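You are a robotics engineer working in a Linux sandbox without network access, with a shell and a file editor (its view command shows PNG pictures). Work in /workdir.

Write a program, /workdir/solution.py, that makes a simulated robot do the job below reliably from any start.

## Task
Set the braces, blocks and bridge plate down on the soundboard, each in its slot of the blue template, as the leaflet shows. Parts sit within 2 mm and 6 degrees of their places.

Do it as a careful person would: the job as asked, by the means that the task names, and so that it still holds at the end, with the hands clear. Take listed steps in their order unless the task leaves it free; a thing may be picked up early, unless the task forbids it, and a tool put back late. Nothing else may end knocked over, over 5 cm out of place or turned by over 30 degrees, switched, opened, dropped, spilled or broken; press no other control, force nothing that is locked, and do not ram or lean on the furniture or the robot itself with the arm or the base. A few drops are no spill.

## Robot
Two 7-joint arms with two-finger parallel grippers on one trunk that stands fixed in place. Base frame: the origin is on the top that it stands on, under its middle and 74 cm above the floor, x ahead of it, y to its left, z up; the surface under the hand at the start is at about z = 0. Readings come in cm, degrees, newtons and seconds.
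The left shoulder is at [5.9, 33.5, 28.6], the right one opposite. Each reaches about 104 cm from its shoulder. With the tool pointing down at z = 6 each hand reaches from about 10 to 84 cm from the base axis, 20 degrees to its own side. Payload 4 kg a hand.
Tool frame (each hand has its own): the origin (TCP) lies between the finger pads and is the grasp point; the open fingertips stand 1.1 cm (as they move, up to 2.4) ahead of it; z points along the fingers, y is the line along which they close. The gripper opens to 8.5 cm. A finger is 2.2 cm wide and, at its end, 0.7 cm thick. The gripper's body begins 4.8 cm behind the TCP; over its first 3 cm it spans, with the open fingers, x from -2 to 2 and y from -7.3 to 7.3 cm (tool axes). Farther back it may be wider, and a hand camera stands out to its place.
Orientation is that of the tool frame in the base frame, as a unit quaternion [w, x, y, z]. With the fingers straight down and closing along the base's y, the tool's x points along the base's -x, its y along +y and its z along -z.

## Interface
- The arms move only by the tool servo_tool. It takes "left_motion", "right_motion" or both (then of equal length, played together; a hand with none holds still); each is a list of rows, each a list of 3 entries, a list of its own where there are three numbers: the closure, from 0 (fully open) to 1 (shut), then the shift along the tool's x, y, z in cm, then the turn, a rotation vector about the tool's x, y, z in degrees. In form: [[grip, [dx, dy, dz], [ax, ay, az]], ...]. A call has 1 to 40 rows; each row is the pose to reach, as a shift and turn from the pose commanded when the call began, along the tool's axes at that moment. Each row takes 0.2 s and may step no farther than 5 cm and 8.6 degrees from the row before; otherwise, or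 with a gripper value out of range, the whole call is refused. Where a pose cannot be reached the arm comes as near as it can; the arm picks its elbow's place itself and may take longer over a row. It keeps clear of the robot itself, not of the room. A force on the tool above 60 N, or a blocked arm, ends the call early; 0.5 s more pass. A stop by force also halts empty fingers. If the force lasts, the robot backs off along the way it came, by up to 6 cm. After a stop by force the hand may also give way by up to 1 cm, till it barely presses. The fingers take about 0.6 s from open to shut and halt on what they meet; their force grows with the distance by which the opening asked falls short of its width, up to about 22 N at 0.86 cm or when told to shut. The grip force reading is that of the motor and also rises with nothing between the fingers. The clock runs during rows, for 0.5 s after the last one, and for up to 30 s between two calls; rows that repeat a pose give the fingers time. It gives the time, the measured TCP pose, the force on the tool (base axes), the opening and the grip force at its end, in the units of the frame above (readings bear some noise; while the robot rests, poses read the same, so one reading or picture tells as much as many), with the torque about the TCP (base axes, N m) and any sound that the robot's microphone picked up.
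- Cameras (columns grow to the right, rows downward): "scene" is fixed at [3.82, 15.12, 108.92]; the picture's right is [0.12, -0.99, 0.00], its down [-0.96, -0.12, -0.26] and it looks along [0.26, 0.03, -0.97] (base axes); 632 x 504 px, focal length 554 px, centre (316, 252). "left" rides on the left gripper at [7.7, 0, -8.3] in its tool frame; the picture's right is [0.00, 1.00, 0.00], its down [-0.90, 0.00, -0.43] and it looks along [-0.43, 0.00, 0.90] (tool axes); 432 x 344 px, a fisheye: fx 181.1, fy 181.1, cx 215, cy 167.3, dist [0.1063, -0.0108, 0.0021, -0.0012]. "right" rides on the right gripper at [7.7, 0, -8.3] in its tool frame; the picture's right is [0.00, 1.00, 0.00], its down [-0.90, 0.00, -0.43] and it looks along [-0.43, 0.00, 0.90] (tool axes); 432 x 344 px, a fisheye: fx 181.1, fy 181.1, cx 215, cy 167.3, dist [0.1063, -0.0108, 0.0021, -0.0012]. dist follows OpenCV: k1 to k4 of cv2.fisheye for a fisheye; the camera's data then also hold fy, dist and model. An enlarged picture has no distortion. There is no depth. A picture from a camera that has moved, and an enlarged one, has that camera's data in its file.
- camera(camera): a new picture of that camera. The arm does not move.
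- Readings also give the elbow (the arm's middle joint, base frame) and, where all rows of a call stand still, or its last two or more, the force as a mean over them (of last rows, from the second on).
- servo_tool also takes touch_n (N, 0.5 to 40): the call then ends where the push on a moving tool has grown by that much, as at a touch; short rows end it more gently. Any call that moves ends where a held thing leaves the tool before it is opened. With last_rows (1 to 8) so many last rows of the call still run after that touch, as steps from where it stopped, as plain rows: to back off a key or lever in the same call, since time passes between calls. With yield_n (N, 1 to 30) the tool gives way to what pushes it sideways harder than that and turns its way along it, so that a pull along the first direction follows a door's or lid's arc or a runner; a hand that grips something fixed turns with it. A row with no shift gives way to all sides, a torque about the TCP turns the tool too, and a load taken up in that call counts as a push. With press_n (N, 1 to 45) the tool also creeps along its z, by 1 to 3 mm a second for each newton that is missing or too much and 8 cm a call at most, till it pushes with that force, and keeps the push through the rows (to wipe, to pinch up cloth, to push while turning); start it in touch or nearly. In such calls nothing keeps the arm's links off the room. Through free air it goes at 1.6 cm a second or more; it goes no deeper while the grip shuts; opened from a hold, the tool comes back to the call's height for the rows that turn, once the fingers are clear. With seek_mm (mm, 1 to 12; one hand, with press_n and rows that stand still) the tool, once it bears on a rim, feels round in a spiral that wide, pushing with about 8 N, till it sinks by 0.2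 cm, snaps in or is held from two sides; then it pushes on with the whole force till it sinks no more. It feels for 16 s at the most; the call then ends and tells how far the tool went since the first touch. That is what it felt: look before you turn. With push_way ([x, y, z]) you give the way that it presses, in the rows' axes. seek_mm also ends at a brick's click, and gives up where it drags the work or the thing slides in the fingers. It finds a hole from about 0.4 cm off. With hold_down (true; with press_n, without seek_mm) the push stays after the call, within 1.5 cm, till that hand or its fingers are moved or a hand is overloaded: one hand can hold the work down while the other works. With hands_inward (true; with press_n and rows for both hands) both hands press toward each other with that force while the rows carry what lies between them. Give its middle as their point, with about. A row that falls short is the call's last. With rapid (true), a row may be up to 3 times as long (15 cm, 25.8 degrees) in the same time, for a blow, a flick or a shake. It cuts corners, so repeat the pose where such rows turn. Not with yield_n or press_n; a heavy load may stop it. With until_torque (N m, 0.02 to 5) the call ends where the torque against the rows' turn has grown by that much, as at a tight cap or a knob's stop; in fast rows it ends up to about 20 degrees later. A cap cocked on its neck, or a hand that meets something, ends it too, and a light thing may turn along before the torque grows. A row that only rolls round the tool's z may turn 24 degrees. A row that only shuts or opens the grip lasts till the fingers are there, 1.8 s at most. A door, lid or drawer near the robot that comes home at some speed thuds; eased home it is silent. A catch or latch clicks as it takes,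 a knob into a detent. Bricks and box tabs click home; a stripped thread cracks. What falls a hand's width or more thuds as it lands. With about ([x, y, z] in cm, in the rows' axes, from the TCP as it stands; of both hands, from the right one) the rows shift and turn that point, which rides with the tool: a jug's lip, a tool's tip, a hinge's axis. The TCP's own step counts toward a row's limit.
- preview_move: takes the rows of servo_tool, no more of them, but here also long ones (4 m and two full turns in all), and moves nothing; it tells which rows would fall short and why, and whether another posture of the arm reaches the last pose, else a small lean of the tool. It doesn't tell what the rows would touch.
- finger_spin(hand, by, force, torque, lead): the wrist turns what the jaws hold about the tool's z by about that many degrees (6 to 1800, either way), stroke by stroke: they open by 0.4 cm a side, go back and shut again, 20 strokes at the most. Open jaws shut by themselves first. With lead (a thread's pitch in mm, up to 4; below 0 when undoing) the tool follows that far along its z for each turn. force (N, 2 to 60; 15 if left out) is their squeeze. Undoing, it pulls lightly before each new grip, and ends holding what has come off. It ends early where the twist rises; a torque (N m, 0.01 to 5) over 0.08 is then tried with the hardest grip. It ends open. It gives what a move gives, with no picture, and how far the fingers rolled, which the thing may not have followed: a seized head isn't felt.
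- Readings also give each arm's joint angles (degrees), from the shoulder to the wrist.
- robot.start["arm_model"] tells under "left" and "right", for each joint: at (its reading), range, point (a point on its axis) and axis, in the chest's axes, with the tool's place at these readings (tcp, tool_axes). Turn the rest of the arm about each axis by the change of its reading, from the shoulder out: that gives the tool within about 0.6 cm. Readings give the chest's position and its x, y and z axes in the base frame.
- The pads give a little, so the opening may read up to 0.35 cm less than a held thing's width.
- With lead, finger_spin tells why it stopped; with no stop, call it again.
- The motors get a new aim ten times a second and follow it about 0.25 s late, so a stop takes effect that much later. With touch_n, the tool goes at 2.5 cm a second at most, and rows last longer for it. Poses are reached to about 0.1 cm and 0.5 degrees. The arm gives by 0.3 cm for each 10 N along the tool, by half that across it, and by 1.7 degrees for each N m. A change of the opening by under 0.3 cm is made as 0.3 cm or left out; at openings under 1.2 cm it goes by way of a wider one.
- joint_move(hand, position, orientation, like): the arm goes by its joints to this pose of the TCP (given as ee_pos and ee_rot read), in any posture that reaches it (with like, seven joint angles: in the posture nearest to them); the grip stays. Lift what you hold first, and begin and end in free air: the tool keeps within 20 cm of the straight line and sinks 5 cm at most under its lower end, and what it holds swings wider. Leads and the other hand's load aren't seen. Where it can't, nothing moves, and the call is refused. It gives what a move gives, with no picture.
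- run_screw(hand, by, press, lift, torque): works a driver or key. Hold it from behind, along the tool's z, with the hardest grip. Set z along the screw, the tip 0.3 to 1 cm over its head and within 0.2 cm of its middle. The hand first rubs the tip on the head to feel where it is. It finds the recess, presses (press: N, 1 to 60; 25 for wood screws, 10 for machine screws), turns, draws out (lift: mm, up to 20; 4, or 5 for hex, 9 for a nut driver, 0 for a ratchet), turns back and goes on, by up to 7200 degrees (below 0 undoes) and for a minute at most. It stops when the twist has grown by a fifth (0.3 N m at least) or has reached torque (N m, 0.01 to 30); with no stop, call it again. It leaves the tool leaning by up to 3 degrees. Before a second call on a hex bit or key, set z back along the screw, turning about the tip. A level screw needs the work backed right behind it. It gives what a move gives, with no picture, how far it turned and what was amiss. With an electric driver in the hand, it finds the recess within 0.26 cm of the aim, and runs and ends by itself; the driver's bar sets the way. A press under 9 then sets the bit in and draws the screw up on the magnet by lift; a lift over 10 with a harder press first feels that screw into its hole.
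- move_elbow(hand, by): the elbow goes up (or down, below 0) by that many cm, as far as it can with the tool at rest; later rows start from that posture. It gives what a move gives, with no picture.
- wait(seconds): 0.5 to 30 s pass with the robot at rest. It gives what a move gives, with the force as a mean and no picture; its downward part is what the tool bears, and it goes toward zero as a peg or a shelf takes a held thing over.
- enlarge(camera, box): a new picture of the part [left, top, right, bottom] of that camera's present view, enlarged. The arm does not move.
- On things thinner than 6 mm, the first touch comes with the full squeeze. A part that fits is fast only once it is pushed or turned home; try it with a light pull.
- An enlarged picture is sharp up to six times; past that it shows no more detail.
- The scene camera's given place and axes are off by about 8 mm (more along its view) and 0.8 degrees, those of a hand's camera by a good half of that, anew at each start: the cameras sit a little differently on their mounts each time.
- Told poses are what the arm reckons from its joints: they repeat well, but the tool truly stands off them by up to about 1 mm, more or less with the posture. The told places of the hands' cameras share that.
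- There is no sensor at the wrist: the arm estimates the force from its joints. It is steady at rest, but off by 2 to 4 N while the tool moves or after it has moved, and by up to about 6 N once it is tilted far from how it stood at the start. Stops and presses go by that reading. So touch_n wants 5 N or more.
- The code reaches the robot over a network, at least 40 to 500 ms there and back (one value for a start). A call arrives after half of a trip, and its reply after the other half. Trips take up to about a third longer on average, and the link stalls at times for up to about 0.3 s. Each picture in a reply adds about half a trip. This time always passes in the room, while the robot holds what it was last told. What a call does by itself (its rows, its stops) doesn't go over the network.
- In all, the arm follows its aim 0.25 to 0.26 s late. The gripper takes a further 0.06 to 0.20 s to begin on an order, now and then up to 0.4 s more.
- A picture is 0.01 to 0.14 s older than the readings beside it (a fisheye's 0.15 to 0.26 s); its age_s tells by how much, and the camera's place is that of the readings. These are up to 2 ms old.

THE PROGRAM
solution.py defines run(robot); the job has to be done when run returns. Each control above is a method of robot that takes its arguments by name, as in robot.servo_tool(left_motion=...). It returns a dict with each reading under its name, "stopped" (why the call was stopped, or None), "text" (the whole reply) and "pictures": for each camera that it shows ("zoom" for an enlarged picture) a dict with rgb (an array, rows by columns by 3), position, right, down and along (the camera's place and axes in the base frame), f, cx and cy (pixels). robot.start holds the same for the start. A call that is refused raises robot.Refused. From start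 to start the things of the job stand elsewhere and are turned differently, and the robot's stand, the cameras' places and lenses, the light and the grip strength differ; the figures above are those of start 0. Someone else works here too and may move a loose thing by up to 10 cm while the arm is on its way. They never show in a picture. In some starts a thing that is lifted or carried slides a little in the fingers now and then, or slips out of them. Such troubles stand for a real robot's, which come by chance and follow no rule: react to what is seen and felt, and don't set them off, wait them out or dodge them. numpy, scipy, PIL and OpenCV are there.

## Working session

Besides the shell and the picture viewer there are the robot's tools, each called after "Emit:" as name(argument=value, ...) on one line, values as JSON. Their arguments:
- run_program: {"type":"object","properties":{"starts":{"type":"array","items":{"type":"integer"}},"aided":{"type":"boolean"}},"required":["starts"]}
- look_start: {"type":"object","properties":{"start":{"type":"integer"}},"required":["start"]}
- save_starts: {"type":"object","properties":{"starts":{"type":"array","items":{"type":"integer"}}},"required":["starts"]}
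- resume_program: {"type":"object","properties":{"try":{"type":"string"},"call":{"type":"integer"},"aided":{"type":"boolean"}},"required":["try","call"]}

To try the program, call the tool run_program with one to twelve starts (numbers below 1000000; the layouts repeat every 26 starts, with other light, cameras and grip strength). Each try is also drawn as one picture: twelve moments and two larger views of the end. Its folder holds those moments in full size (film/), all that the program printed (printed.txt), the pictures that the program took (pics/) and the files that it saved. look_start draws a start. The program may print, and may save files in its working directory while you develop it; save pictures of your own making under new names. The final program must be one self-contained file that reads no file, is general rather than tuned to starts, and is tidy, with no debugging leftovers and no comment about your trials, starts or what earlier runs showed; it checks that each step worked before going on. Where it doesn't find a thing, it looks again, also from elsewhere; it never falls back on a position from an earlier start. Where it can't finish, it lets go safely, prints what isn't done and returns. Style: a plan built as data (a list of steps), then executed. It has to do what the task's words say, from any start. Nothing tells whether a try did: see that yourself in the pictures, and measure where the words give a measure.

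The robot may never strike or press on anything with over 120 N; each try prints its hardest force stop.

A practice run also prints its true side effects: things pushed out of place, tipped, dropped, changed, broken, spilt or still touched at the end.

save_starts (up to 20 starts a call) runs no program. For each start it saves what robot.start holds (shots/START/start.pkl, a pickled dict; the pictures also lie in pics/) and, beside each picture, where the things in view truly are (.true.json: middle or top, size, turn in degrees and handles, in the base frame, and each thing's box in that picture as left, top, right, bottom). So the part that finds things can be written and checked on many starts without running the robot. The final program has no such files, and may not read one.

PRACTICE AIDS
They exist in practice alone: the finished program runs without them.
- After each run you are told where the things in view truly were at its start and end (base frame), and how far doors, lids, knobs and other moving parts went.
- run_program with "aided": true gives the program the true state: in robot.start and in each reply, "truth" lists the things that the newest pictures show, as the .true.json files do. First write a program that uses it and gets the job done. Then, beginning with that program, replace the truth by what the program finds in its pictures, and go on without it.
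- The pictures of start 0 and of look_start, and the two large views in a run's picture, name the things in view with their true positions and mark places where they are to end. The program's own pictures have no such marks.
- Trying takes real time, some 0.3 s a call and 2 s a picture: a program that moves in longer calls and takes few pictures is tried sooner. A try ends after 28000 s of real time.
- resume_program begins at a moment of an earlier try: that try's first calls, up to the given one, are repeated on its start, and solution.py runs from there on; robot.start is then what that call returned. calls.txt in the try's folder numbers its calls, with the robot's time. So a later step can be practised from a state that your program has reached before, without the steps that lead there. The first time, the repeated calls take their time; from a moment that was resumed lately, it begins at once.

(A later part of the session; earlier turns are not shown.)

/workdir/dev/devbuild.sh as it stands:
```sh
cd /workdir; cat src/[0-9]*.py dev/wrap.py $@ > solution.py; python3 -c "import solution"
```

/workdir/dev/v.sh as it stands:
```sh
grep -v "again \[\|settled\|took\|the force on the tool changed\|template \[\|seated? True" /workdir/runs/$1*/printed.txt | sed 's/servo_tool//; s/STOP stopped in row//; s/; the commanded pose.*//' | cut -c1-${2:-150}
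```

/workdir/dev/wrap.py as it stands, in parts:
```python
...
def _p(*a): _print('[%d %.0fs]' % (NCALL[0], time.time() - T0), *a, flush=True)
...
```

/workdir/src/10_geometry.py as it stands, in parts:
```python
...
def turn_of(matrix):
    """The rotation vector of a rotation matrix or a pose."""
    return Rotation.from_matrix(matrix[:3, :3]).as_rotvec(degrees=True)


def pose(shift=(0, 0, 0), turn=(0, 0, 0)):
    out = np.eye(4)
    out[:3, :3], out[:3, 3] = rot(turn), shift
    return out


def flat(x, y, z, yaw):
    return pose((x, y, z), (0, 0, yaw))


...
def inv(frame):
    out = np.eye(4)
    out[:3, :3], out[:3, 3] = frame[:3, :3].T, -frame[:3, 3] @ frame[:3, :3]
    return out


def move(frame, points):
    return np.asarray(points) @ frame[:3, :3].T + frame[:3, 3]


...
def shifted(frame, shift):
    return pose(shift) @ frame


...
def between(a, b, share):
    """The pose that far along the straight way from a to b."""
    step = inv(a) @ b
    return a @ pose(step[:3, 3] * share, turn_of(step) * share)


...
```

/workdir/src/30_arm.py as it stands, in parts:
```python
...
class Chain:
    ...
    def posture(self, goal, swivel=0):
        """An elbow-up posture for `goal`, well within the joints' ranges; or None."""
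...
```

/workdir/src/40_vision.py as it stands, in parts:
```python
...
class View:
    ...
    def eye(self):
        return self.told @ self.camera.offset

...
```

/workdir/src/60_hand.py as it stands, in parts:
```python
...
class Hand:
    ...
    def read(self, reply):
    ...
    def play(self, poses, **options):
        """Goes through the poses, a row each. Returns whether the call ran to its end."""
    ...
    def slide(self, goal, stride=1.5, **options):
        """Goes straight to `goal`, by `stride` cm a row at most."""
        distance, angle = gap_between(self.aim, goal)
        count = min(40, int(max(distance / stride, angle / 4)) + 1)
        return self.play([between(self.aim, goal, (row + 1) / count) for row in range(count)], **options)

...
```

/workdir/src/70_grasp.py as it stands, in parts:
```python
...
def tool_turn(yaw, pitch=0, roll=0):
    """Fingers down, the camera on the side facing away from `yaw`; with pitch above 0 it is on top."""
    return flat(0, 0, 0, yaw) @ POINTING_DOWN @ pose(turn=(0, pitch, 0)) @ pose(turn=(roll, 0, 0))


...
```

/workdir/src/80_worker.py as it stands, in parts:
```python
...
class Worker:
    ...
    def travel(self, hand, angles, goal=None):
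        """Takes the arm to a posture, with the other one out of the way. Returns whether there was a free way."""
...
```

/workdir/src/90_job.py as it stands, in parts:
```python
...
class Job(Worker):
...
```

```bash
cd /workdir; for s in 9 7; do grep "\] D \|held \[\|take\|insert" runs/018_start$s/printed.txt | sed 's/^\[\([0-9]*\) [0-9]*s\]/\1/; s/  */ /g' | cut -c1-170 | head -36; done
```

```text
26 take wide cross brace [35.65 27.68 0. ] -3.0 left cost 0.0 lean [-0. 0.] x 0.0 open 2.3
47 held [-1. 0.1 0.2] mm [-0. -1.59 -0.23] deg
55 insert True [-0.4 -0.3 0.9] mm [ 0.17 -2.2 0.03] deg dz -0.9 [-0.7 -1.5 1.7]
67 take slim cross brace [39.43 23.78 0. ] -0.0 left cost 0.0 lean [-0. 0.] x 0.0 open 2.1
88 held [-0.9 -0.1 0.2] mm [ 0. -1.57 -0.03] deg
96 D 1.8 [-0.7 0.5 0.1] [-0.13 0.22 0.05] [ 0.1 -0.9 -0.3] [([34.1, -9.6, 2.2], 0, [1.5, 3.0]), ([37.3, -9.7, 4.0], 2, [2.8, 5.1])]
99 D 1.4 [-0.8 0.4 -0.3] [-0.13 0.22 0.05] [ 0.5 -2.5 1. ] [([34.1, -9.6, 2.2], 0, [1.5, 3.0]), ([37.3, -9.7, 3.6], 2, [2.4, 4.7])]
102 D 1.1 [-0.8 0. -0.2] [-0.13 0.22 0.05] [-0.6 -2.9 1.5] [([34.1, -9.6, 2.2], 0, [1.5, 3.0]), ([37.3, -9.7, 3.3], 2, [2.1, 4.4])]
105 D 0.8 [-0.8 0.4 0.2] [-0.06 0.07 0.15] [ 1.6 -0.3 3. ] [([34.1, -9.6, 2.2], 0, [1.5, 3.0]), ([37.3, -9.7, 3.0], 2, [1.9, 4.1])]
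108 D 0.6 [-0.7 0.6 2.2] [-0.06 0.07 0.15] [1.2 0.3 5.8] [([34.1, -9.6, 2.2], 0, [1.4, 3.0]), ([37.3, -9.7, 3.0], 2, [1.9, 4.1])]
111 D 0.45 [-0.6 0.6 3.6] [0.04 0.02 0.05] [1.5 0. 7.1] [([34.1, -9.6, 2.2], 0, [1.4, 3.0]), ([37.3, -9.7, 3.0], 2, [1.9, 4.1])]
114 D 0.3 [-0.4 0.9 4.9] [ 0.1 -0.13 0. ] [ 1.2 0.8 10.5] [([34.1, -9.6, 2.2], 1, [1.4, 3.0]), ([37.3, -9.7, 3.0], 2, [1.9, 4.0])]
117 D 0.15 [-0.2 1. 6.2] [ 0.1 -0.13 0. ] [ 0.6 1.5 12.3] [([34.1, -9.6, 2.2], 0, [1.4, 3.0]), ([37.3, -9.8, 3.0], 1, [1.9, 4.0])]
120 D 0 [-0.2 1. 6.5] [ 0.1 -0.13 0. ] [ 0.3 2.1 13.3] [([34.1, -9.6, 2.2], 1, [1.4, 3.0]), ([37.3, -9.8, 2.9], 1, [1.9, 3.9])]
129 held [ 2.2 -0. 0.2] mm [-0. -0. -0.09] deg
137 D 1.8 [ 0. -0.8 -0.1] [-0.13 0.21 -0.05] [ 0.2 -1.6 -0.4] [([34.1, -9.6, 2.2], 0, [1.5, 3.0]), ([37.3, -9.5, 4.0], 1, [3.1, 4.9])]
140 D 1.4 [ 0. -0.9 -0.3] [-0.13 0.21 -0.05] [-0.1 -1.7 2.1] [([34.1, -9.6, 2.2], 0, [1.5, 3.0]), ([37.3, -9.5, 3.6], 1, [2.7, 4.5])]
143 D 1.1 [ 0. -0.7 0.1] [-0.02 0.17 -0.05] [ 1.9 -3.9 -1.2] [([34.1, -9.6, 2.2], 0, [1.5, 3.0]), ([37.3, -9.5, 3.3], 1, [2.4, 4.2])]
146 D 0.8 [-0.1 -0.8 0.2] [-0.13 0.21 -0.05] [ 1.9 -2. 0.2] [([34.1, -9.6, 2.2], 0, [1.5, 3.0]), ([37.3, -9.5, 3.0], 1, [2.1, 4.0])]
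149 D 0.6 [ 0. -0.3 0.1] [-0.02 0.17 -0.05] [ 0.4 -1. 1.9] [([34.1, -9.6, 2.2], 0, [1.5, 3.0]), ([37.3, -9.5, 2.8], 1, [1.9, 3.7])]
152 D 0.45 [ 0.3 -0.4 0.4] [-0.02 0.17 -0.05] [ 1.5 -1.8 0.7] [([34.1, -9.6, 2.2], 0, [1.5, 3.0]), ([37.3, -9.5, 2.7], 1, [1.8, 3.6])]
155 D 0.3 [ 0.2 -0.3 -0.4] [-0.13 0.21 -0.05] [ 0.1 -0.7 0.6] [([34.1, -9.6, 2.2], 0, [1.5, 3.0]), ([37.3, -9.5, 2.5], 1, [1.6, 3.4])]
158 D 0.15 [ 0.2 -0.3 0.3] [-0.13 0.21 -0.05] [ 0. -0.3 0.7] [([34.1, -9.6, 2.2], 0, [1.5, 3.0]), ([37.3, -9.5, 2.4], 1, [1.5, 3.3])]
161 D 0 [ 0.1 -0.2 0.8] [-0.02 0.17 0.06] [ 0.7 -1.1 3.7] [([34.1, -9.6, 2.2], 0, [1.5, 3.0]), ([37.3, -9.5, 2.3], 0, [1.4, 3.1])]
170 held [-0.2 0.1 0.2] mm [ 0. -0. -0.02] deg
178 D 1.8 [0.4 0.5 0.3] [-0.24 -0.36 0.04] [-0.7 -0.8 0.7] [([34.1, -9.6, 2.2], 0, [1.5, 3.0]), ([37.3, -9.6, 4.0], 1, [3.1, 5.0])]
181 D 1.4 [0.6 0.1 0.1] [-0.24 -0.36 0.04] [ 1.8 -1.5 0.5] [([34.1, -9.6, 2.2], 0, [1.5, 3.0]), ([37.3, -9.6, 3.6], 1, [2.7, 4.6])]
184 D 1.1 [0.3 0.5 0.4] [-0.24 -0.36 0.04] [ 1.3 -2.1 1.7] [([34.1, -9.6, 2.2], 0, [1.5, 3.0]), ([37.3, -9.6, 3.3], 1, [2.4, 4.3])]
187 D 0.8 [0.5 0.3 0.6] [-0.24 -0.36 0.04] [-0.1 -1.7 2.9] [([34.1, -9.6, 2.2], 0, [1.5, 3.0]), ([37.3, -9.6, 3.1], 1, [2.1, 4.0])]
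190 D 0.6 [0.6 0.7 1. ] [-0.24 -0.36 0.04] [ 0.1 -2. 3.4] [([34.1, -9.6, 2.2], 0, [1.5, 3.0]), ([37.3, -9.7, 2.9], 1, [1.9, 3.9])]
193 D 0.45 [0.7 1. 2.4] [-0.18 -0.51 0.04] [-0.3 -1.3 6.4] [([34.1, -9.6, 2.2], 0, [1.4, 3.0]), ([37.4, -9.7, 2.9], 1, [1.9, 3.9])]
196 D 0.3 [0.7 1.1 3.8] [-0.07 -0.56 0.04] [ 0.2 -1.6 7.8] [([34.1, -9.6, 2.2], 0, [1.4, 3.0]), ([37.4, -9.7, 2.9], 1, [1.9, 3.9])]
199 D 0.15 [0.8 1.4 5.2] [ 0.04 -0.6 0.04] [-0.2 -0.8 11.2] [([34.1, -9.6, 2.2], 0, [1.4, 3.0]), ([37.4, -9.7, 2.9], 1, [1.8, 3.9])]
202 D 0 [0.9 1.7 6.7] [ 0.04 -0.6 0.14] [-0.8 -0.1 13.2] [([34.1, -9.6, 2.2], 0, [1.4, 3.0]), ([37.4, -9.7, 2.9], 1, [1.8, 3.9])]
26 take wide cross brace [40.65 26.26 0. ] 2.8 left cost 0.0 lean [-0. 0.] x 0.0 open 2.3
47 held [-0.7 0.3 0.4] mm [-0. -0. -0.08] deg
54 insert True [-0.8 -0.2 -0.5] mm [-0.26 -0.63 0.21] deg dz 0.5 [-0.7 0.7 3. ]
66 take slim cross brace [41.52 22.32 0. ] -2.4 left cost 0.0 lean [-0. 0.] x 0.0 open 2.1
87 held [-1.1 -0.1 0.3] mm [-0. -0. -0.08] deg
95 D 1.8 [-0.2 0.3 -0.4] [ 0.06 -0.15 -0.27] [-0.3 -0.5 0.8] [([34.1, -9.6, 2.2], 0, [1.5, 3.0]), ([37.3, -9.7, 3.9], 0, [3.1, 4.7])]
98 D 1.4 [ 0. 0.3 -0.3] [ 0.06 -0.15 -0.27] [ 0.2 -1. 1.7] [([34.1, -9.6, 2.2], 0, [1.5, 3.0]), ([37.3, -9.7, 3.5], 0, [2.7, 4.3])]
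101 D 1.1 [-0.1 0.2 -0.3] [ 0.21 -0.09 -0.27] [ 0.2 -1.9 1.5] [([34.1, -9.6, 2.2], 0, [1.5, 3.0]), ([37.3, -9.7, 3.2], 0, [2.4, 4.0])]
104 D 0.8 [ 0.1 0.3 -0.2] [ 0.21 -0.09 -0.27] [-0.1 -1.5 1.4] [([34.1, -9.6, 2.2], 0, [1.5, 3.0]), ([37.3, -9.7, 2.9], 0, [2.1, 3.7])]
107 D 0.6 [ 0.4 0.1 -0.4] [ 0.21 -0.09 -0.27] [-0.3 -1. 1.6] [([34.1, -9.6, 2.2], 0, [1.5, 3.0]), ([37.3, -9.7, 2.7], 0, [1.9, 3.5])]
110 D 0.45 [ 0. 0.3 -0. ] [ 0.06 -0.15 -0.27] [-0.2 -0.3 1.9] [([34.1, -9.6, 2.2], 0, [1.5, 3.0]), ([37.3, -9.7, 2.6], 0, [1.8, 3.4])]
113 D 0.3 [-0.3 0.2 -0.7] [ 0.11 -0.05 -0.27] [-0.5 1.3 1.5] [([34.1, -9.6, 2.2], 0, [1.5, 3.0]), ([37.3, -9.6, 2.4], 0, [1.6, 3.2])]
116 D 0.15 [-0.2 0.2 -0.3] [ 0.06 -0.15 -0.27] [-0.7 1. 1.6] [([34.1, -9.6, 2.2], 0, [1.5, 3.0]), ([37.3, -9.6, 2.3], 0, [1.5, 3.1])]
119 D 0 [-0.2 0.1 0.4] [ 0.12 -0.3 -0.27] [-0.9 1.1 3. ] [([34.1, -9.6, 2.2], 0, [1.5, 3.0]), ([37.3, -9.6, 2.2], 0, [1.5, 3.0])]
128 held [0. 0.1 0.2] mm [-0. -0. -0.02] deg
136 D 1.8 [0.6 0.4 0.4] [0.26 0.01 0.09] [-0.9 -0.4 1.7] [([34.1, -9.6, 2.2], 0, [1.5, 3.0]), ([37.2, -9.7, 4.0], 0, [3.1, 4.8])]
139 D 1.4 [ 0.9 0.3 -0.3] [0.26 0.01 0.09] [ 0. -0.3 2.5] [([34.1, -9.6, 2.2], 0, [1.5, 3.0]), ([37.2, -9.7, 3.5], 0, [2.7, 4.4])]
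142 D 1.1 [ 0.9 0.7 -0.3] [0.26 0.01 0.09] [-1. -0.6 2.1] [([34.1, -9.6, 2.2], 0, [1.5, 3.0]), ([37.2, -9.7, 3.2], 0, [2.4, 4.0])]
145 D 0.8 [ 0.7 0.5 -0. ] [0.26 0.01 0.09] [-1.2 -0.1 3.5] [([34.1, -9.6, 2.2], 0, [1.5, 3.0]), ([37.2, -9.7, 2.9], 0, [2.1, 3.8])]
148 D 0.6 [0.8 0.6 1.9] [ 0.21 -0.09 0.09] [-1.7 0.6 6.5] [([34.1, -9.6, 2.2], 0, [1.4, 3.0]), ([37.2, -9.8, 2.9], 0, [2.1, 3.7])]
151 D 0.45 [0.8 0.8 3.3] [ 0.21 -0.09 0.09] [-1.9 0.9 8.1] [([34.1, -9.6, 2.2], 0, [1.4, 3.0]), ([37.2, -9.8, 2.9], 0, [2.1, 3.7])]
154 D 0.3 [0.7 1.3 4.8] [ 0.21 -0.09 -0.02] [-1.7 0.6 11.3] [([34.1, -9.6, 2.2], 1, [1.4, 3.0]), ([37.3, -9.8, 2.9], 0, [2.1, 3.7])]
157 D 0.15 [0.9 1.3 6.3] [ 0.32 -0.14 -0.02] [-1.7 1.2 12.6] [([34.1, -9.6, 2.2], 1, [1.4, 3.0]), ([37.3, -9.8, 2.9], 0, [2.1, 3.7])]
160 D 0 [0.9 1.3 7.3] [ 0.27 -0.24 -0.02] [-2. 2.3 15.5] [([34.1, -9.7, 2.2], 1, [1.4, 3.0]), ([37.3, -9.8, 2.9], 1, [2.0, 3.8])]
169 held [-0.1 0.1 0.2] mm [-0. -1.62 -0.01] deg
177 D 1.8 [-0.2 -0.3 0. ] [ 0.66 -0.04 0.06] [-0.3 -0.7 2.2] [([34.1, -9.6, 2.2], 0, [1.5, 3.0]), ([37.2, -9.7, 3.9], 1, [3.0, 4.9])]
180 D 1.4 [-0.4 0.5 -0.1] [ 0.66 -0.04 0.06] [0.7 0.1 3.4] [([34.1, -9.6, 2.2], 0, [1.5, 3.0]), ([37.2, -9.7, 3.5], 1, [2.6, 4.5])]
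183 D 1.1 [-0.3 0.4 -0.1] [ 0.66 -0.04 0.06] [1.2 0.4 3. ] [([34.1, -9.6, 2.2], 0, [1.5, 3.0]), ([37.2, -9.7, 3.2], 1, [2.3, 4.2])]
186 D 0.8 [-0.2 0.6 0.3] [ 0.66 -0.04 0.06] [1. 0.6 3.5] [([34.1, -9.6, 2.2], 0, [1.5, 3.0]), ([37.3, -9.7, 3.0], 1, [2.0, 3.9])]
189 D 0.6 [0. 1. 2.2] [ 0.72 -0.19 -0.05] [0.7 0.9 6.8] [([34.1, -9.6, 2.2], 0, [1.4, 3.0]), ([37.3, -9.8, 3.0], 1, [2.0, 3.9])]
192 D 0.45 [0.1 0.9 3.4] [ 0.76 -0.08 -0.05] [0.9 1.1 8.5] [([34.1, -9.6, 2.2], 0, [1.4, 3.0]), ([37.3, -9.8, 2.9], 1, [2.0, 3.9])]
195 D 0.3 [0.2 1.2 4.8] [ 0.72 -0.19 -0.05] [ 0.7 1.3 11.6] [([34.1, -9.6, 2.2], 1, [1.4, 3.0]), ([37.3, -9.8, 2.9], 1, [2.0, 3.9])]
198 D 0.15 [0.3 1.3 6.2] [ 0.57 -0.25 -0.05] [-0.7 2. 13.5] [([34.1, -9.6, 2.2], 1, [1.4, 3.0]), ([37.3, -9.8, 2.9], 1, [2.0, 3.8])]
201 D 0 [0.1 1.4 7.4] [ 0.63 -0.4 -0.15] [-0.8 3.1 16.2] [([34.1, -9.6, 2.2], 1, [1.4, 3.0]), ([37.3, -9.8, 2.9], 1, [2.0, 3.8])]
```

```bash
cd /workdir; cat > /tmp/x2.py <<'E'

def _run(robot):
    job = Job(robot); hand = job.hands[0]
    rng = np.random.default_rng(1)
    base = job.room.template @ flat(-1.6, 1.6, 8, 0) @ tool_turn(135)
    job.travel(hand, hand.chain.posture(base), base)
    def e(goal):
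        d = inv(goal) @ hand.tool
        return '%s%.2f' % (np.round(d[:3, 3] * 10, 1), turn_of(d)[2])
    for k in range(9):
        goal = shifted(base, np.r_[rng.uniform(-2, 2, 2), rng.uniform(-.5, .5)])
        hand.slide(goal); out = [e(goal)]
        if k < 3:
            for _ in range(3): hand.read(robot.wait(seconds=0.5)); out.append('w' + e(goal))
            hand.play([hand.aim]); out.append('p' + e(goal))
        else:
            for _ in range(4):
                hand.play([hand.aim @ between(np.eye(4), inv(hand.tool) @ goal, 1 if k < 6 else 0.6)]); hand.aim = goal; out.append('c' + e(goal))
            hand.read(robot.wait(seconds=1)); out.append('w' + e(goal))
        _p('E', *out)
    for r, n in ((0.06, 8), (0.12, 8)):
        out = []
        for a in np.linspace(0, 360, n + 1):
            g = goal @ pose(move(flat(0, 0, 0, a), (r, 0, 0))); hand.play([g]); out.append(str(np.round((inv(goal) @ hand.tool)[:2, 3] * 10, 1)))
        _p('E', r, *out)
    _p('E', robot.last['text'][:600])
E
sh dev/devbuild.sh /tmp/x2.py
```

```text
(no output)
```

Emit:
run_program(starts=[7], aided=true)

```text
start 7: the program ran to its end; ended at 85 s after 74 calls; force stops 0; side effects: none; picture: runs/019_start7/film.png
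truly, at the start (base frame, cm): wide cross brace middle [40.6, 26.2, 0.8], turned 3.0 degrees; slim cross brace middle [41.5, 22.2, 0.8], turned -2.0 degrees; transverse bar middle [42.9, 19.1, 0.9], turned 1.0 degrees; long tone bar middle [46.9, 38.4, 0.7], turned -13.0 degrees; short tone bar middle [31.9, 40.0, 0.7], turned 13.0 degrees; short brace middle [51.1, 16.0, 0.7], turned -13.0 degrees; short brace middle [10.5, 4.1, 0.7], turned 48.0 degrees; short brace middle [38.8, 12.3, 0.7], turned -120.0 degrees; short brace middle [29.9, 17.4, 0.7], turned 143.0 degrees; short brace middle [22.4, 36.9, 0.7], turned -48.0 degrees; short brace middle [19.9, 31.9, 0.7], turned -174.0 degrees; neck block middle [21.3, 23.9, 2.5], turned 63.0 degrees; tail block middle [31.0, 31.9, 2.5], turned 54.0 degrees; bridge plate middle [43.2, 32.6, 1.1], turned -84.0 degrees; leaflet middle [64.7, 1.4, 13.3], turned -89.0 degrees; plate rest middle [43.2, 32.6, 0.4], turned -84.0 degrees
truly, at the end (base frame, cm): wide cross brace middle [40.6, 26.2, 0.8], turned 3.0 degrees; slim cross brace middle [41.5, 22.2, 0.8], turned -2.0 degrees; transverse bar middle [42.9, 19.1, 0.9], turned 1.0 degrees; long tone bar middle [46.9, 38.4, 0.7], turned -13.0 degrees; short tone bar middle [31.9, 40.0, 0.7], turned 13.0 degrees; short brace middle [10.5, 4.1, 0.7], turned 48.0 degrees; short brace middle [38.8, 12.3, 0.7], turned -120.0 degrees; short brace middle [29.9, 17.4, 0.7], turned 143.0 degrees; short brace middle [22.4, 36.9, 0.7], turned -48.0 degrees; short brace middle [19.9, 31.9, 0.7], turned -174.0 degrees; neck block middle [21.3, 23.9, 2.5], turned 63.0 degrees; tail block middle [31.0, 31.9, 2.5], turned 54.0 degrees; bridge plate middle [43.2, 32.6, 1.1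], turned -84.0 degrees; leaflet middle [64.7, 1.4, 13.3], turned -89.0 degrees; cream coil middle [29.5, -38.2, 0.7], turned -90.0 degrees; bar magnet middle [37.4, -41.4, 1.8], turned -90.0 degrees
```

```bash
cd /workdir; grep -v "^ *$" runs/019_start7/printed.txt | sed 's/^\[\([0-9]*\) [0-9]*s\]/\1/; s/  */ /g' | cut -c1-200 | head -22
```

```text
10 E [ 0.4 -0.3 0.3]-0.18 w[ 0.5 -0.5 0.5]-0.18 w[ 0.5 -0.5 0.4]-0.18 w[ 0.5 -0.5 0.4]-0.18 p[ 0.5 -0.5 0.4]-0.18
15 E [ 0. 0.1 -0.2]-0.18 w[0. 0.2 0.1]-0.18 w[0. 0.2 0.1]-0.18 w[0. 0.2 0.1]-0.18 p[0. 0.2 0.1]-0.18
20 E [-0.1 -0.3 -0.1]-0.18 w[-0.2 -0.3 0.2]-0.18 w[-0.2 -0.3 0.1]-0.18 w[-0.2 -0.3 0.1]-0.18 p[-0.2 -0.3 0.1]-0.18
26 E [ 0.2 -0.3 -0.4]-0.18 c[-0.1 -0.5 -0.2]0.33 c[-0. 1. 0.8]-0.18 c[-0. -1.2 -0.2]-0.18 c[-0.3 0.7 -0.2]0.33 w[-0.2 0.8 -0.2]0.33
32 E [ 0.3 1. -0.3]0.33 c[-0.3 0.5 0.2]-0.28 c[ 0.4 -0.3 -0.1]0.33 c[-0.4 0.5 0.3]-0.28 c[-0.3 -1.2 0. ]0.18 w[-0.3 -1. 0.3]0.18
38 E [ 0.4 -0.5 0.7]0.18 c[-0.7 0.1 -1. ]0.18 c[ 0.5 -0.7 0.1]-0.39 c[-0.5 0.6 0.1]0.23 c[ 0.8 -0. 0. ]0.18 w[0.6 0.1 0. ]0.18
44 E [-0.2 0.1 0.5]0.18 c[ 0. -0.3 -0.9]-0.28 c[ 0.3 -0.4 0.1]0.08 c[ 0.4 -0.4 -0.1]-0.03 c[-0.7 0.3 -0.1]-0.03 w[-0.6 0.4 -0.1]-0.03
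50 E [-0.1 0.9 0.4]-0.03 c[ 0.5 -0.3 0. ]-0.03 c[ 0. -0.1 0.1]-0.03 c[ 0.1 -0.3 -0.3]-0.03 c[-0.8 0.5 -0.2]-0.03 w[-0.7 0.4 -0.3]-0.03
56 E [-0.5 0.1 -0.2]-0.03 c[-0.5 0.5 0.3]-0.03 c[ 0.5 -0.2 0. ]-0.03 c[ 0.3 -0.3 0.1]-0.03 c[-0.1 -0.2 0.1]-0.03 w[-0. -0.3 0.1]-0.03
65 E 0.06 [-0. -0.3] [0.6 0.6] [-0.2 1.4] [-0.9 0.5] [-0.9 0.5] [-0.9 0.5] [ 0. -0.2] [-0. -0.3] [-0. -0.3]
74 E 0.12 [0.5 0.6] [0.4 0.5] [-0.5 1.1] [-0.4 1. ] [-1.1 0.1] [-1.7 -0.6] [-0.9 -1.1] [ 0.7 -0.9] [ 1.2 -0.3]
74 E clock: 84.8
left_ee_pos: [39.58, -8.21, 9.87]
left_ee_rot: [-0.002, -0.383, 0.924, -0.001]
left_force: [1.3, -2.3, 1.6]
left_wrist_torque: [0.36, 0.15, -0.06]
left_gripper_width: 8.53
left_grasp_force: 0.0
left_joint angles: [49.3, 42.0, -2.0, 85.3, 1.2, 52.7, 83.5]
left_elbow: [24.78, 11.99, 59.91]
right_ee_pos: [35.05, -32.9, 60.78]
right_ee_rot: [-0.001, 0.953, 0.0, 0.302]
```

```bash
cd /workdir; wc -l src/*; ls; ls dev; cat dev/devbuild.sh dev/build.sh
```

```text
  121 src/10_geometry.py
  188 src/20_model.py
  138 src/30_arm.py
  223 src/40_vision.py
  199 src/45_parts.py
  171 src/50_room.py
  142 src/60_hand.py
  185 src/70_grasp.py
  227 src/80_worker.py
  277 src/90_job.py
 1871 total
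dev
pics
runs
shots
solution.py
src
start0
__pycache__
ba.py
boards.pkl
build.sh
devbuild.sh
ins.py
kin.py
l.sh
lg.py
logs.py
mont.py
offline.py
outline.py
outline2.py
ov.py
rect.py
s.sh
side.py
survey_run.py
t_note.py
t_patch.py
t_plan.py
t_rec.py
t_seat.py
t_seat2.py
top.py
truth.pkl
v.sh
wrap.py
cd /workdir; cat src/[0-9]*.py dev/wrap.py $@ > solution.py; python3 -c "import solution"
cd /workdir; cat src/[0-9]*.py > solution.py
```

```bash
cd /workdir; cat src/10_geometry* src/20_model* src/30_arm*
```

```text
"""Braces a guitar soundboard: every part goes into its slot of the blue template.

Lengths are in cm, angles in degrees; a pose is a 4 x 4 matrix in the base frame.
The hand cameras are calibrated on the template, the parts are found by colour and
measured by their edges, and each one is lined up with its slot as the camera sees both.
"""
import contextlib
import copy
import functools
import itertools
from collections import Counter
from dataclasses import dataclass, replace

import cv2
import numpy as np
from scipy.interpolate import CubicSpline
from scipy.spatial.distance import cdist
from scipy.spatial.transform import Rotation


# ---------------------------------------------------------------- geometry

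def rot(turn):
    """The rotation matrix of a rotation vector."""
    return cv2.Rodrigues(np.radians(np.asarray(turn, float)))[0]


def turn_of(matrix):
    """The rotation vector of a rotation matrix or a pose."""
    return Rotation.from_matrix(matrix[:3, :3]).as_rotvec(degrees=True)


def pose(shift=(0, 0, 0), turn=(0, 0, 0)):
    out = np.eye(4)
    out[:3, :3], out[:3, 3] = rot(turn), shift
    return out


def flat(x, y, z, yaw):
    return pose((x, y, z), (0, 0, yaw))


def from_axes(origin, axes):
    out = np.eye(4)
    out[:3, :3], out[:3, 3] = Rotation.from_matrix(np.transpose(axes)).as_matrix(), origin
    return out


def inv(frame):
    out = np.eye(4)
    out[:3, :3], out[:3, 3] = frame[:3, :3].T, -frame[:3, 3] @ frame[:3, :3]
    return out


def move(frame, points):
    return np.asarray(points) @ frame[:3, :3].T + frame[:3, 3]


def local(frame, points):
    return (np.asarray(points) - frame[:3, 3]) @ frame[:3, :3]


def shifted(frame, shift):
    return pose(shift) @ frame


def raised(frame, by):
    return shifted(frame, (0, 0, by))


def between(a, b, share):
    """The pose that far along the straight way from a to b."""
    step = inv(a) @ b
    return a @ pose(step[:3, 3] * share, turn_of(step) * share)


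def heading(vector):
    return np.degrees(np.arctan2(vector[1], vector[0]))


def wrap(angle, period=360):
    return (angle + period / 2) % period - period / 2


def unit(vectors):
    return vectors / np.maximum(np.linalg.norm(vectors, axis=-1, keepdims=True), 1e-9)


def gap_between(a, b):
    """How far two poses are apart: distance and angle."""
    return np.linalg.norm(a[:3, 3] - b[:3, 3]), np.linalg.norm(turn_of(inv(a) @ b))


def along_sides(polygon, spacing, margin):
    """Points on the sides of a closed polygon, clear of its corners, and the sides' directions."""
    points, ways = [], []
    for a, b in zip(polygon, np.roll(polygon, -1, axis=0)):
        length = np.linalg.norm(b - a)
        if length > 2 * margin:
            runs = np.linspace(margin, length - margin, max(3, int(length / spacing)))
            points += [a + unit(b - a) * run for run in runs]
            ways += [unit(b - a)] * len(runs)
    return np.array(points), np.array(ways)


def robust_fit(errors, start, spread, scale, rounds=4):
    """Gauss-Newton on errors(x), with outliers weighed down and a prior of `spread` about zero."""
    x = np.array(start, float)
    first = errors(x)
    slopes = np.array([(errors(x + 1e-4 * step) - first) / 1e-4 for step in np.eye(len(x))]).T
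    prior = np.diag(1 / np.square(spread))
    for _ in range(rounds):
        miss = errors(x)
        weight = 1 / (scale ** 2 + miss ** 2)
        x -= np.linalg.solve(slopes.T @ (slopes * weight[:, None]) + prior,
                             slopes.T @ (weight * miss) + prior @ x)
    return x


POINTING_DOWN = pose(turn=(0, 180, 0))
HALF_TURN = pose(turn=(0, 0, 180))


# ---------------------------------------------------------------- the parts and the template

BOARD_TOP = 1.2
TEMPLATE_TOP = 1.85
SLOT_DEPTH = 0.4
SLOT_PLAY = 0.05
NOTCH_X = 2.26
REST_SIZE = (4.4, 3.2, 0.8)


@dataclass(eq=False)
class Shape:
    """A kind of part. Its frame lies in the middle of the underside, with x along it and z up."""
    name: str
    corners: np.ndarray      # the first four go round the underside
    pale: bool               # spruce, or else a dark wood
    tip_height: float        # where the fingertips take it, over the underside
    reversible: bool = True  # fits its slot either way round
    notch_z: float = 0       # the height of the middle of its notch, which lies at NOTCH_X

    def size(self):
        return np.ptp(self.corners, axis=0)


def rectangle(length, width, z):
    return np.array([(x * length / 2, y * width / 2, z) for x, y in ((-1, -1), (1, -1), (1, 1), (-1, 1))])


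def cuboid(length, width, height):
    return np.vstack([rectangle(length, width, 0), rectangle(length, width, height)])


def brace(name, length, width, height, notch_z=0):
    ridge = rectangle(length - 2 * min(0.22 * length, 3.5), width, height)
    return Shape(name, np.vstack([cuboid(length, width, 0.6), ridge]), True, 0.6, not notch_z, notch_z)


PLATE = Shape("bridge plate", np.array([(x, y, z) for z in (0, 0.5) for x, y in
                                        ((-2.8, -1.2), (2.8, -1.2), (5.2, 1.2), (-5.2, 1.2))]),
              pale=False, tip_height=0.12, reversible=False)
SHORT_BRACE = brace("short brace", 3.4, 0.6, 1.3)
WIDE_BRACE = brace("wide cross brace", 23.8, 0.9, 1.5, notch_z=1.1)
SLIM_BRACE = brace("slim cross brace", 23.8, 0.7, 1.5, notch_z=0.35)
LONG_TONE_BAR = brace("long tone bar", 13.26, 0.6, 1.4)
SHORT_TONE_BAR = brace("short tone bar", 10.0, 0.6, 1.4)
TRANSVERSE_BAR = brace("transverse bar", 15.6, 0.9, 1.7)
TAIL_BLOCK = Shape("tail block", cuboid(3.8, 1.4, 5), pale=False, tip_height=2.2)
NECK_BLOCK = Shape("neck block", cuboid(4.6, 2.6, 5), pale=False, tip_height=2.2)


@dataclass(eq=False)
class Step:
    """A part and its slot. The template's frame lies on top at the crossing, x toward the neck."""
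    shape: Shape
    x: float
    y: float
    yaw: float

    @property
    def seat(self):
        return flat(self.x, self.y, -SLOT_DEPTH, self.yaw)

    @property
    def rim(self):
        corners = self.shape.corners[:4]
        ahead, behind = (unit(np.roll(corners, by, axis=0) - corners) for by in (-1, 1))
        outward = -(ahead + behind) / np.cross(ahead, behind)[:, 2:]
        return move(raised(self.seat, SLOT_DEPTH), corners + SLOT_PLAY * outward)


# In the order of the leaflet.
PLAN = [
    Step(PLATE, -5.407, 0, 90),
    Step(SHORT_BRACE, 8.06, 4.16, 0),
    Step(SHORT_BRACE, 8.06, -4.16, 0),
    Step(SHORT_BRACE, -2.024, 5.99, 45),
    Step(SHORT_BRACE, -4.726, 8.694, 45),
    Step(SHORT_BRACE, -2.024, -5.99, -45),
    Step(SHORT_BRACE, -4.726, -8.694, -45),
    Step(WIDE_BRACE, -1.6, -1.6, 45),
    Step(SLIM_BRACE, -1.6, 1.6, -45),
    Step(LONG_TONE_BAR, -9.71, 0.5, 101.31),
    Step(SHORT_TONE_BAR, -12.51, -1.3, 101.53),
    Step(TRANSVERSE_BAR, 10.915, 0, 90),
    Step(TAIL_BLOCK, -15.815, 0, 90),
    Step(NECK_BLOCK, 14.12, 0, 90),
]

# The board, and on it the two bouts of the soundboard: the middle of the underside, and the size.
BOARD = [(pose((x, 0, -TEMPLATE_TOP)), size) for x, size in
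         ((-0.5, (37, 28, BOARD_TOP)), (-8.5, (18.6, 25.8, TEMPLATE_TOP)), (8, (17.2, 19.8, TEMPLATE_TOP)))]
HALF_OUTLINE = [(16.3, 0), (16.04, 4.18), (14.13, 8.11), (9.36, 9.51), (3.91, 8.44), (-0.29, 9.32),
                (-3.97, 11.41), (-7.17, 12.47), (-10.8, 12.33), (-14.56, 10.15), (-16.89, 5.51), (-17.51, 0)]


def template_outline():
    """Clockwise, so that the blue lies to the right of it, as of the slots' rims."""
    knots = [(x, -y, 0) for x, y in HALF_OUTLINE] + [(x, y, 0) for x, y in HALF_OUTLINE[-2::-1]]
    curve = CubicSpline(np.linspace(0, 1, len(knots)), knots, bc_type="periodic")
    return curve(np.linspace(0, 1, 240, endpoint=False))


OUTLINE = template_outline()
SOUNDHOLE = np.array([move(flat(5.91, 0, 0, angle), (3.1, 0, 0)) for angle in range(0, 360, 8)])


def template_edges():
    """Points on the edges of the blue, and the edges' directions."""
    runs = [along_sides(step.rim, 0.22, 0.18) for step in PLAN]
    runs += [(curve, unit(np.roll(curve, -1, axis=0) - np.roll(curve, 1, axis=0)))
             for curve in (OUTLINE, SOUNDHOLE)]
    points, ways = (np.vstack(column) for column in zip(*runs))
    off_crossing = np.linalg.norm(points, axis=1) > 0.9
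    return points[off_crossing], ways[off_crossing]


TEMPLATE_EDGES = template_edges()


def template_map(filled, cleared, wider=0):
    """A function that tells which points lie over an area of the template's plane, drawn from polygons."""
    area = np.zeros((800, 800), np.uint8)
    for polygons, value in ((filled, 1), (cleared, 0)):
        for polygon in polygons:
            cv2.fillPoly(area, [(polygon[:, :2] * 20 + 400).round().astype(np.int32)], value)
    area = cv2.distanceTransform(1 - area, cv2.DIST_L2, 3) <= wider * 20

    def covers(points):
        columns, rows = np.moveaxis((points[..., :2] * 20 + 400).round().clip(0, 799).astype(int), -1, 0)
        return area[rows, columns]

    return covers


on_blue = template_map([OUTLINE], [SOUNDHOLE] + [step.rim for step in PLAN])
on_soundboard = template_map([OUTLINE], [SOUNDHOLE], wider=0.4)
on_board = template_map([move(BOARD[0][0], rectangle(*BOARD[0][1]))], [])


@dataclass(eq=False)
class Stance:
    """A way in which a shape can lie on a level surface."""
    shape: Shape
    frame: np.ndarray  # of the part, over the middle of the face that it lies on
    standing: bool

    def size(self):
        return np.ptp(move(self.frame, self.shape.corners), axis=0)


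@functools.cache
def stances_of(shape):
    """Standing first, then fallen."""
    length, width, height = shape.size
    fallen = [pose((0, height / 2, width / 2), (90, 0, 0)), pose((-height / 2, 0, length / 2), (0, 90, 0))]
    return [Stance(shape, pose(), True)] + [Stance(shape, frame, False)
                                            for frame in fallen[:0 if shape is PLATE else 1 if shape.pale else 2]]


def standing(shape):
    return stances_of(shape)[0]


@dataclass(eq=False)
class Part:
    stance: Stance
    foot: np.ndarray            # the middle of the face that it lies on
    facing_known: bool = False  # of a cross brace: its notch has been seen

    @property
    def shape(self):
        return self.stance.shape

    @property
    def frame(self):
        return self.foot @ self.stance.frame

    @property
    def corners(self):
        return move(self.frame, self.shape.corners)

    @property
    def middle(self):
        return move(self.foot, (0, 0, self.stance.size[2] / 2))


# ---------------------------------------------------------------- the robot's shape

FULL_OPENING = 8.5
PAD_WIDTH = 2.2
LENS = np.array((7.7, 0, -8.3))
PARKING = np.array((0, -20, 0, 75, 0, 90, 0.0))  # high over its own foot, out of the other arm's way


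def tip_reach(opening):
    """How far the fingertips stand ahead of the TCP: they swing on a parallel linkage."""
    return np.sqrt(5.715 ** 2 - (opening / 2 - 0.49) ** 2) - 3.265


def beads(a, b, radius, spacing=None):
    """Spheres (x, y, z, radius) along a line."""
    count = int(np.linalg.norm(np.subtract(b, a)) / (spacing or radius * 0.7)) + 2
    return np.c_[np.linspace(a, b, count), np.full(count, radius)]


def placed(frames, spheres):
    """The spheres, riding on one pose or on each of many."""
    centres = spheres[:, :3] @ np.swapaxes(frames[..., :3, :3], -1, -2) + frames[..., None, :3, 3]
    return np.concatenate([centres, np.broadcast_to(spheres[:, 3:], centres[..., :1].shape)], axis=-1)


def lowest(spheres):
    return (spheres[:, 2] - spheres[:, 3]).min()


@functools.cache
def hand_shape(opening):
    """Spheres that fill the gripper and its cameras, in the tool frame."""
    half, tip = opening / 2, tip_reach(opening)
    swing = np.arcsin(3.76 / 5.715) - np.arcsin((half - 0.49) / 5.715) - np.radians(6.8)
    knuckle = (3.06 + 3.17 * np.cos(swing), -8.35 + 3.17 * np.sin(swing))
    joint = (half + 2.55, tip - 5.1)
    finger = [beads((-1.05, half + out, tip - up), (1.05, half + out, tip - up), 0.05, 0.6)
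              for up in (0.05, 0.6, 1.2, 1.8) for out in (0.05, 0.68 + 0.3 * up)]
    for x in (-0.6, 0.6):
        finger += [beads((x, half + 0.8, tip - 2.6), (x, *joint), 0.8, 0.8),
                   beads((x, *joint), (x, *knuckle), 0.85, 0.8),
                   beads((x, *knuckle), (x, 3.06, -8.35), 0.8, 1.2),
                   beads((2 * x, half + 0.8, tip - 3.6), (2 * x, 1.3, -7.7), 0.8, 1.5)]
    finger = np.vstack(finger)
    return np.vstack([finger, finger * (1, -1, 1, 1),
                      beads((0, -1.8, -6.8), (0, 1.8, -6.8), 2.0),
                      beads((0, 0, -10.5), (0, 0, -17), 4.0),
                      beads((5.3, -2.8, -15.1), (5.3, 2.8, -15.1), 2.1),
                      beads((4.0, 0, -11.5), (7.0, 0, -10.5), 1.2),
                      [(8.7, 0, -10, 2.3)]])


def loaded_hand(opening, shape, held):
    """The spheres of the gripper, and points along the edges of the part that it holds at the pose `held`."""
    points = np.vstack([along_sides(ring, 1.0, 0)[0] for ring in (shape.corners[:4], shape.corners[-4:])])
    return np.vstack([hand_shape(round(opening, 1)), np.c_[move(held, points), np.zeros(len(points))]])


HAND_ROUGHLY = np.array([(0, 0, -1, 4.5), (0, -4, -6, 4), (0, 4, -6, 4), (2, 0, -14, 6.5), (8, 0, -10, 3)])
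CAMERA_POST = np.vstack([beads((0, 0, 0), (0, 0, 8), 5.2, 2), beads((0, 0, 12), (-22, 0, 100), 3.0, 3),
                         beads((-10, -1.5, 12), (6.6, -1.5, 12), 1.8, 2), beads((-10, 1.5, 12), (6.6, 1.5, 12), 1.8, 2)])


class Chain:
    """The joints of one arm."""

    def __init__(self, model, chest):
        self.zero = np.array(model["at"], float)
        self.points = move(chest, model["point"])
        self.axes = unit(np.array(model["axis"]) @ chest[:3, :3].T)
        self.tool = chest @ from_axes(model["tcp"], model["tool_axes"])
        self.range = np.array(model["range"], float)
        self.handy_range = (np.maximum(self.range[:, 0] + 3, (-180, -60, -120, 30, -120, -20, -180)),
                            self.range[:, 1] - 3)
        self.shoulder = np.r_[self.points[0, :2], self.points[1, 2]]
        self.upper, self.fore = (np.linalg.norm(self.points[a] - self.points[a + 2]) for a in (1, 3))
        self.hand = np.linalg.norm(self.tool[:3, 3] - self.points[5])
        foot = self.shoulder * (1, 1, 0)
        self.column = np.vstack([beads(foot, foot + (0, 0, 17), 4.8, 1.7),
                                 beads(foot - (1.5, 0, 0), foot - (1.5, 0, -9), 4.2, 3),
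                                 beads(foot + (0, 0, 21), self.shoulder, 6.0)])

    def forward(self, angles):
        """The tool's pose, and a point and the axis of each joint; for one posture or many."""
        turns = np.subtract(angles, self.zero)[..., None] * self.axes
        links = np.zeros(turns.shape[:-1] + (4, 4))
        links[..., :3, :3] = Rotation.from_rotvec(turns.reshape(-1, 3), True).as_matrix().reshape(turns.shape + (3,))
        links[..., :3, 3] = self.points - (links[..., :3, :3] @ self.points[..., None])[..., 0]
        links[..., 3, 3] = 1
        for joint in range(1, 7):
            links[..., joint, :, :] = links[..., joint - 1, :, :] @ links[..., joint, :, :]
        points = (links[..., :3, :3] @ self.points[..., None])[..., 0] + links[..., :3, 3]
        return links[..., 6, :, :] @ self.tool, points, (links[..., :3, :3] @ self.axes[..., None])[..., 0]

    def slack(self, angles):
        """The least distance of a joint from the end of its range."""
        return min((angles - self.range[:, 0]).min(), (self.range[:, 1] - angles).min())

    def follow(self, goal, angles):
        """The posture next to `angles`, with the same swivel, that puts the tool at `goal`; or None."""
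        angles, free = np.array(angles, float), [0, 1, 3, 4, 5, 6]
        for _ in range(15):
            tool, points, axes = self.forward(angles)
            miss = np.r_[goal[:3, 3] - tool[:3, 3], np.radians(turn_of(goal @ inv(tool))) * 30]
            if np.linalg.norm(miss) < 0.03:
                return angles
            slopes = np.c_[np.cross(axes, tool[:3, 3] - points), axes * 30].T[:, free]
            step = np.degrees(slopes.T @ np.linalg.solve(slopes @ slopes.T + np.eye(6), miss))
            angles[free] += step * min(1, 30 / abs(step).max())
        return None

    def posture(self, goal, swivel=0):
        """An elbow-up posture for `goal`, well within the joints' ranges; or None."""
        reach = goal[:3, 3] - self.hand * goal[:3, 2] - self.shoulder
        span = np.linalg.norm(reach)
        cosine = (span ** 2 - self.upper ** 2 - self.fore ** 2) / (2 * self.upper * self.fore)
        if not np.cos(np.radians(self.range[3, 1] - 2)) < cosine < 0.96:
            return None
        bend = np.degrees(np.arccos(cosine))
        lift = np.degrees(np.arcsin(reach[2] / span) + np.arccos(
            (span ** 2 + self.upper ** 2 - self.fore ** 2) / (2 * span * self.upper)))
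        angles = np.array([heading(reach) * self.axes[0, 2], 90 - lift, swivel, bend, 0, 90 + lift - bend, 0])
        tool, _, axes = self.forward(angles)
        angles[6] = heading((inv(tool) @ goal)[:2, 0]) * np.sign(axes[6] @ tool[:3, 2])
        angles = self.follow(goal, angles)
        return None if angles is None or self.slack(wrap(angles)) < 3 else wrap(angles)

    def body(self, angles, riding):
        """Spheres of the upper arm, forearm and wrist, and of what rides on the tool, for each posture."""
        tools, points, _ = self.forward(np.atleast_2d(angles))
        links = []
        for a, b, shares, radius in ((1, 3, np.linspace(0.5, 1, 5), 6.3), (3, 5, np.linspace(0, 1, 8), 5.0),
                                     (5, 6, np.linspace(0, 1, 7), 4.3)):
            centres = points[:, a, None] + shares[:, None] * (points[:, b] - points[:, a])[:, None]
            links.append(np.dstack([centres, np.full(centres.shape[:2], radius)]))
        return np.concatenate(links + [placed(tools, riding)], axis=1)
```

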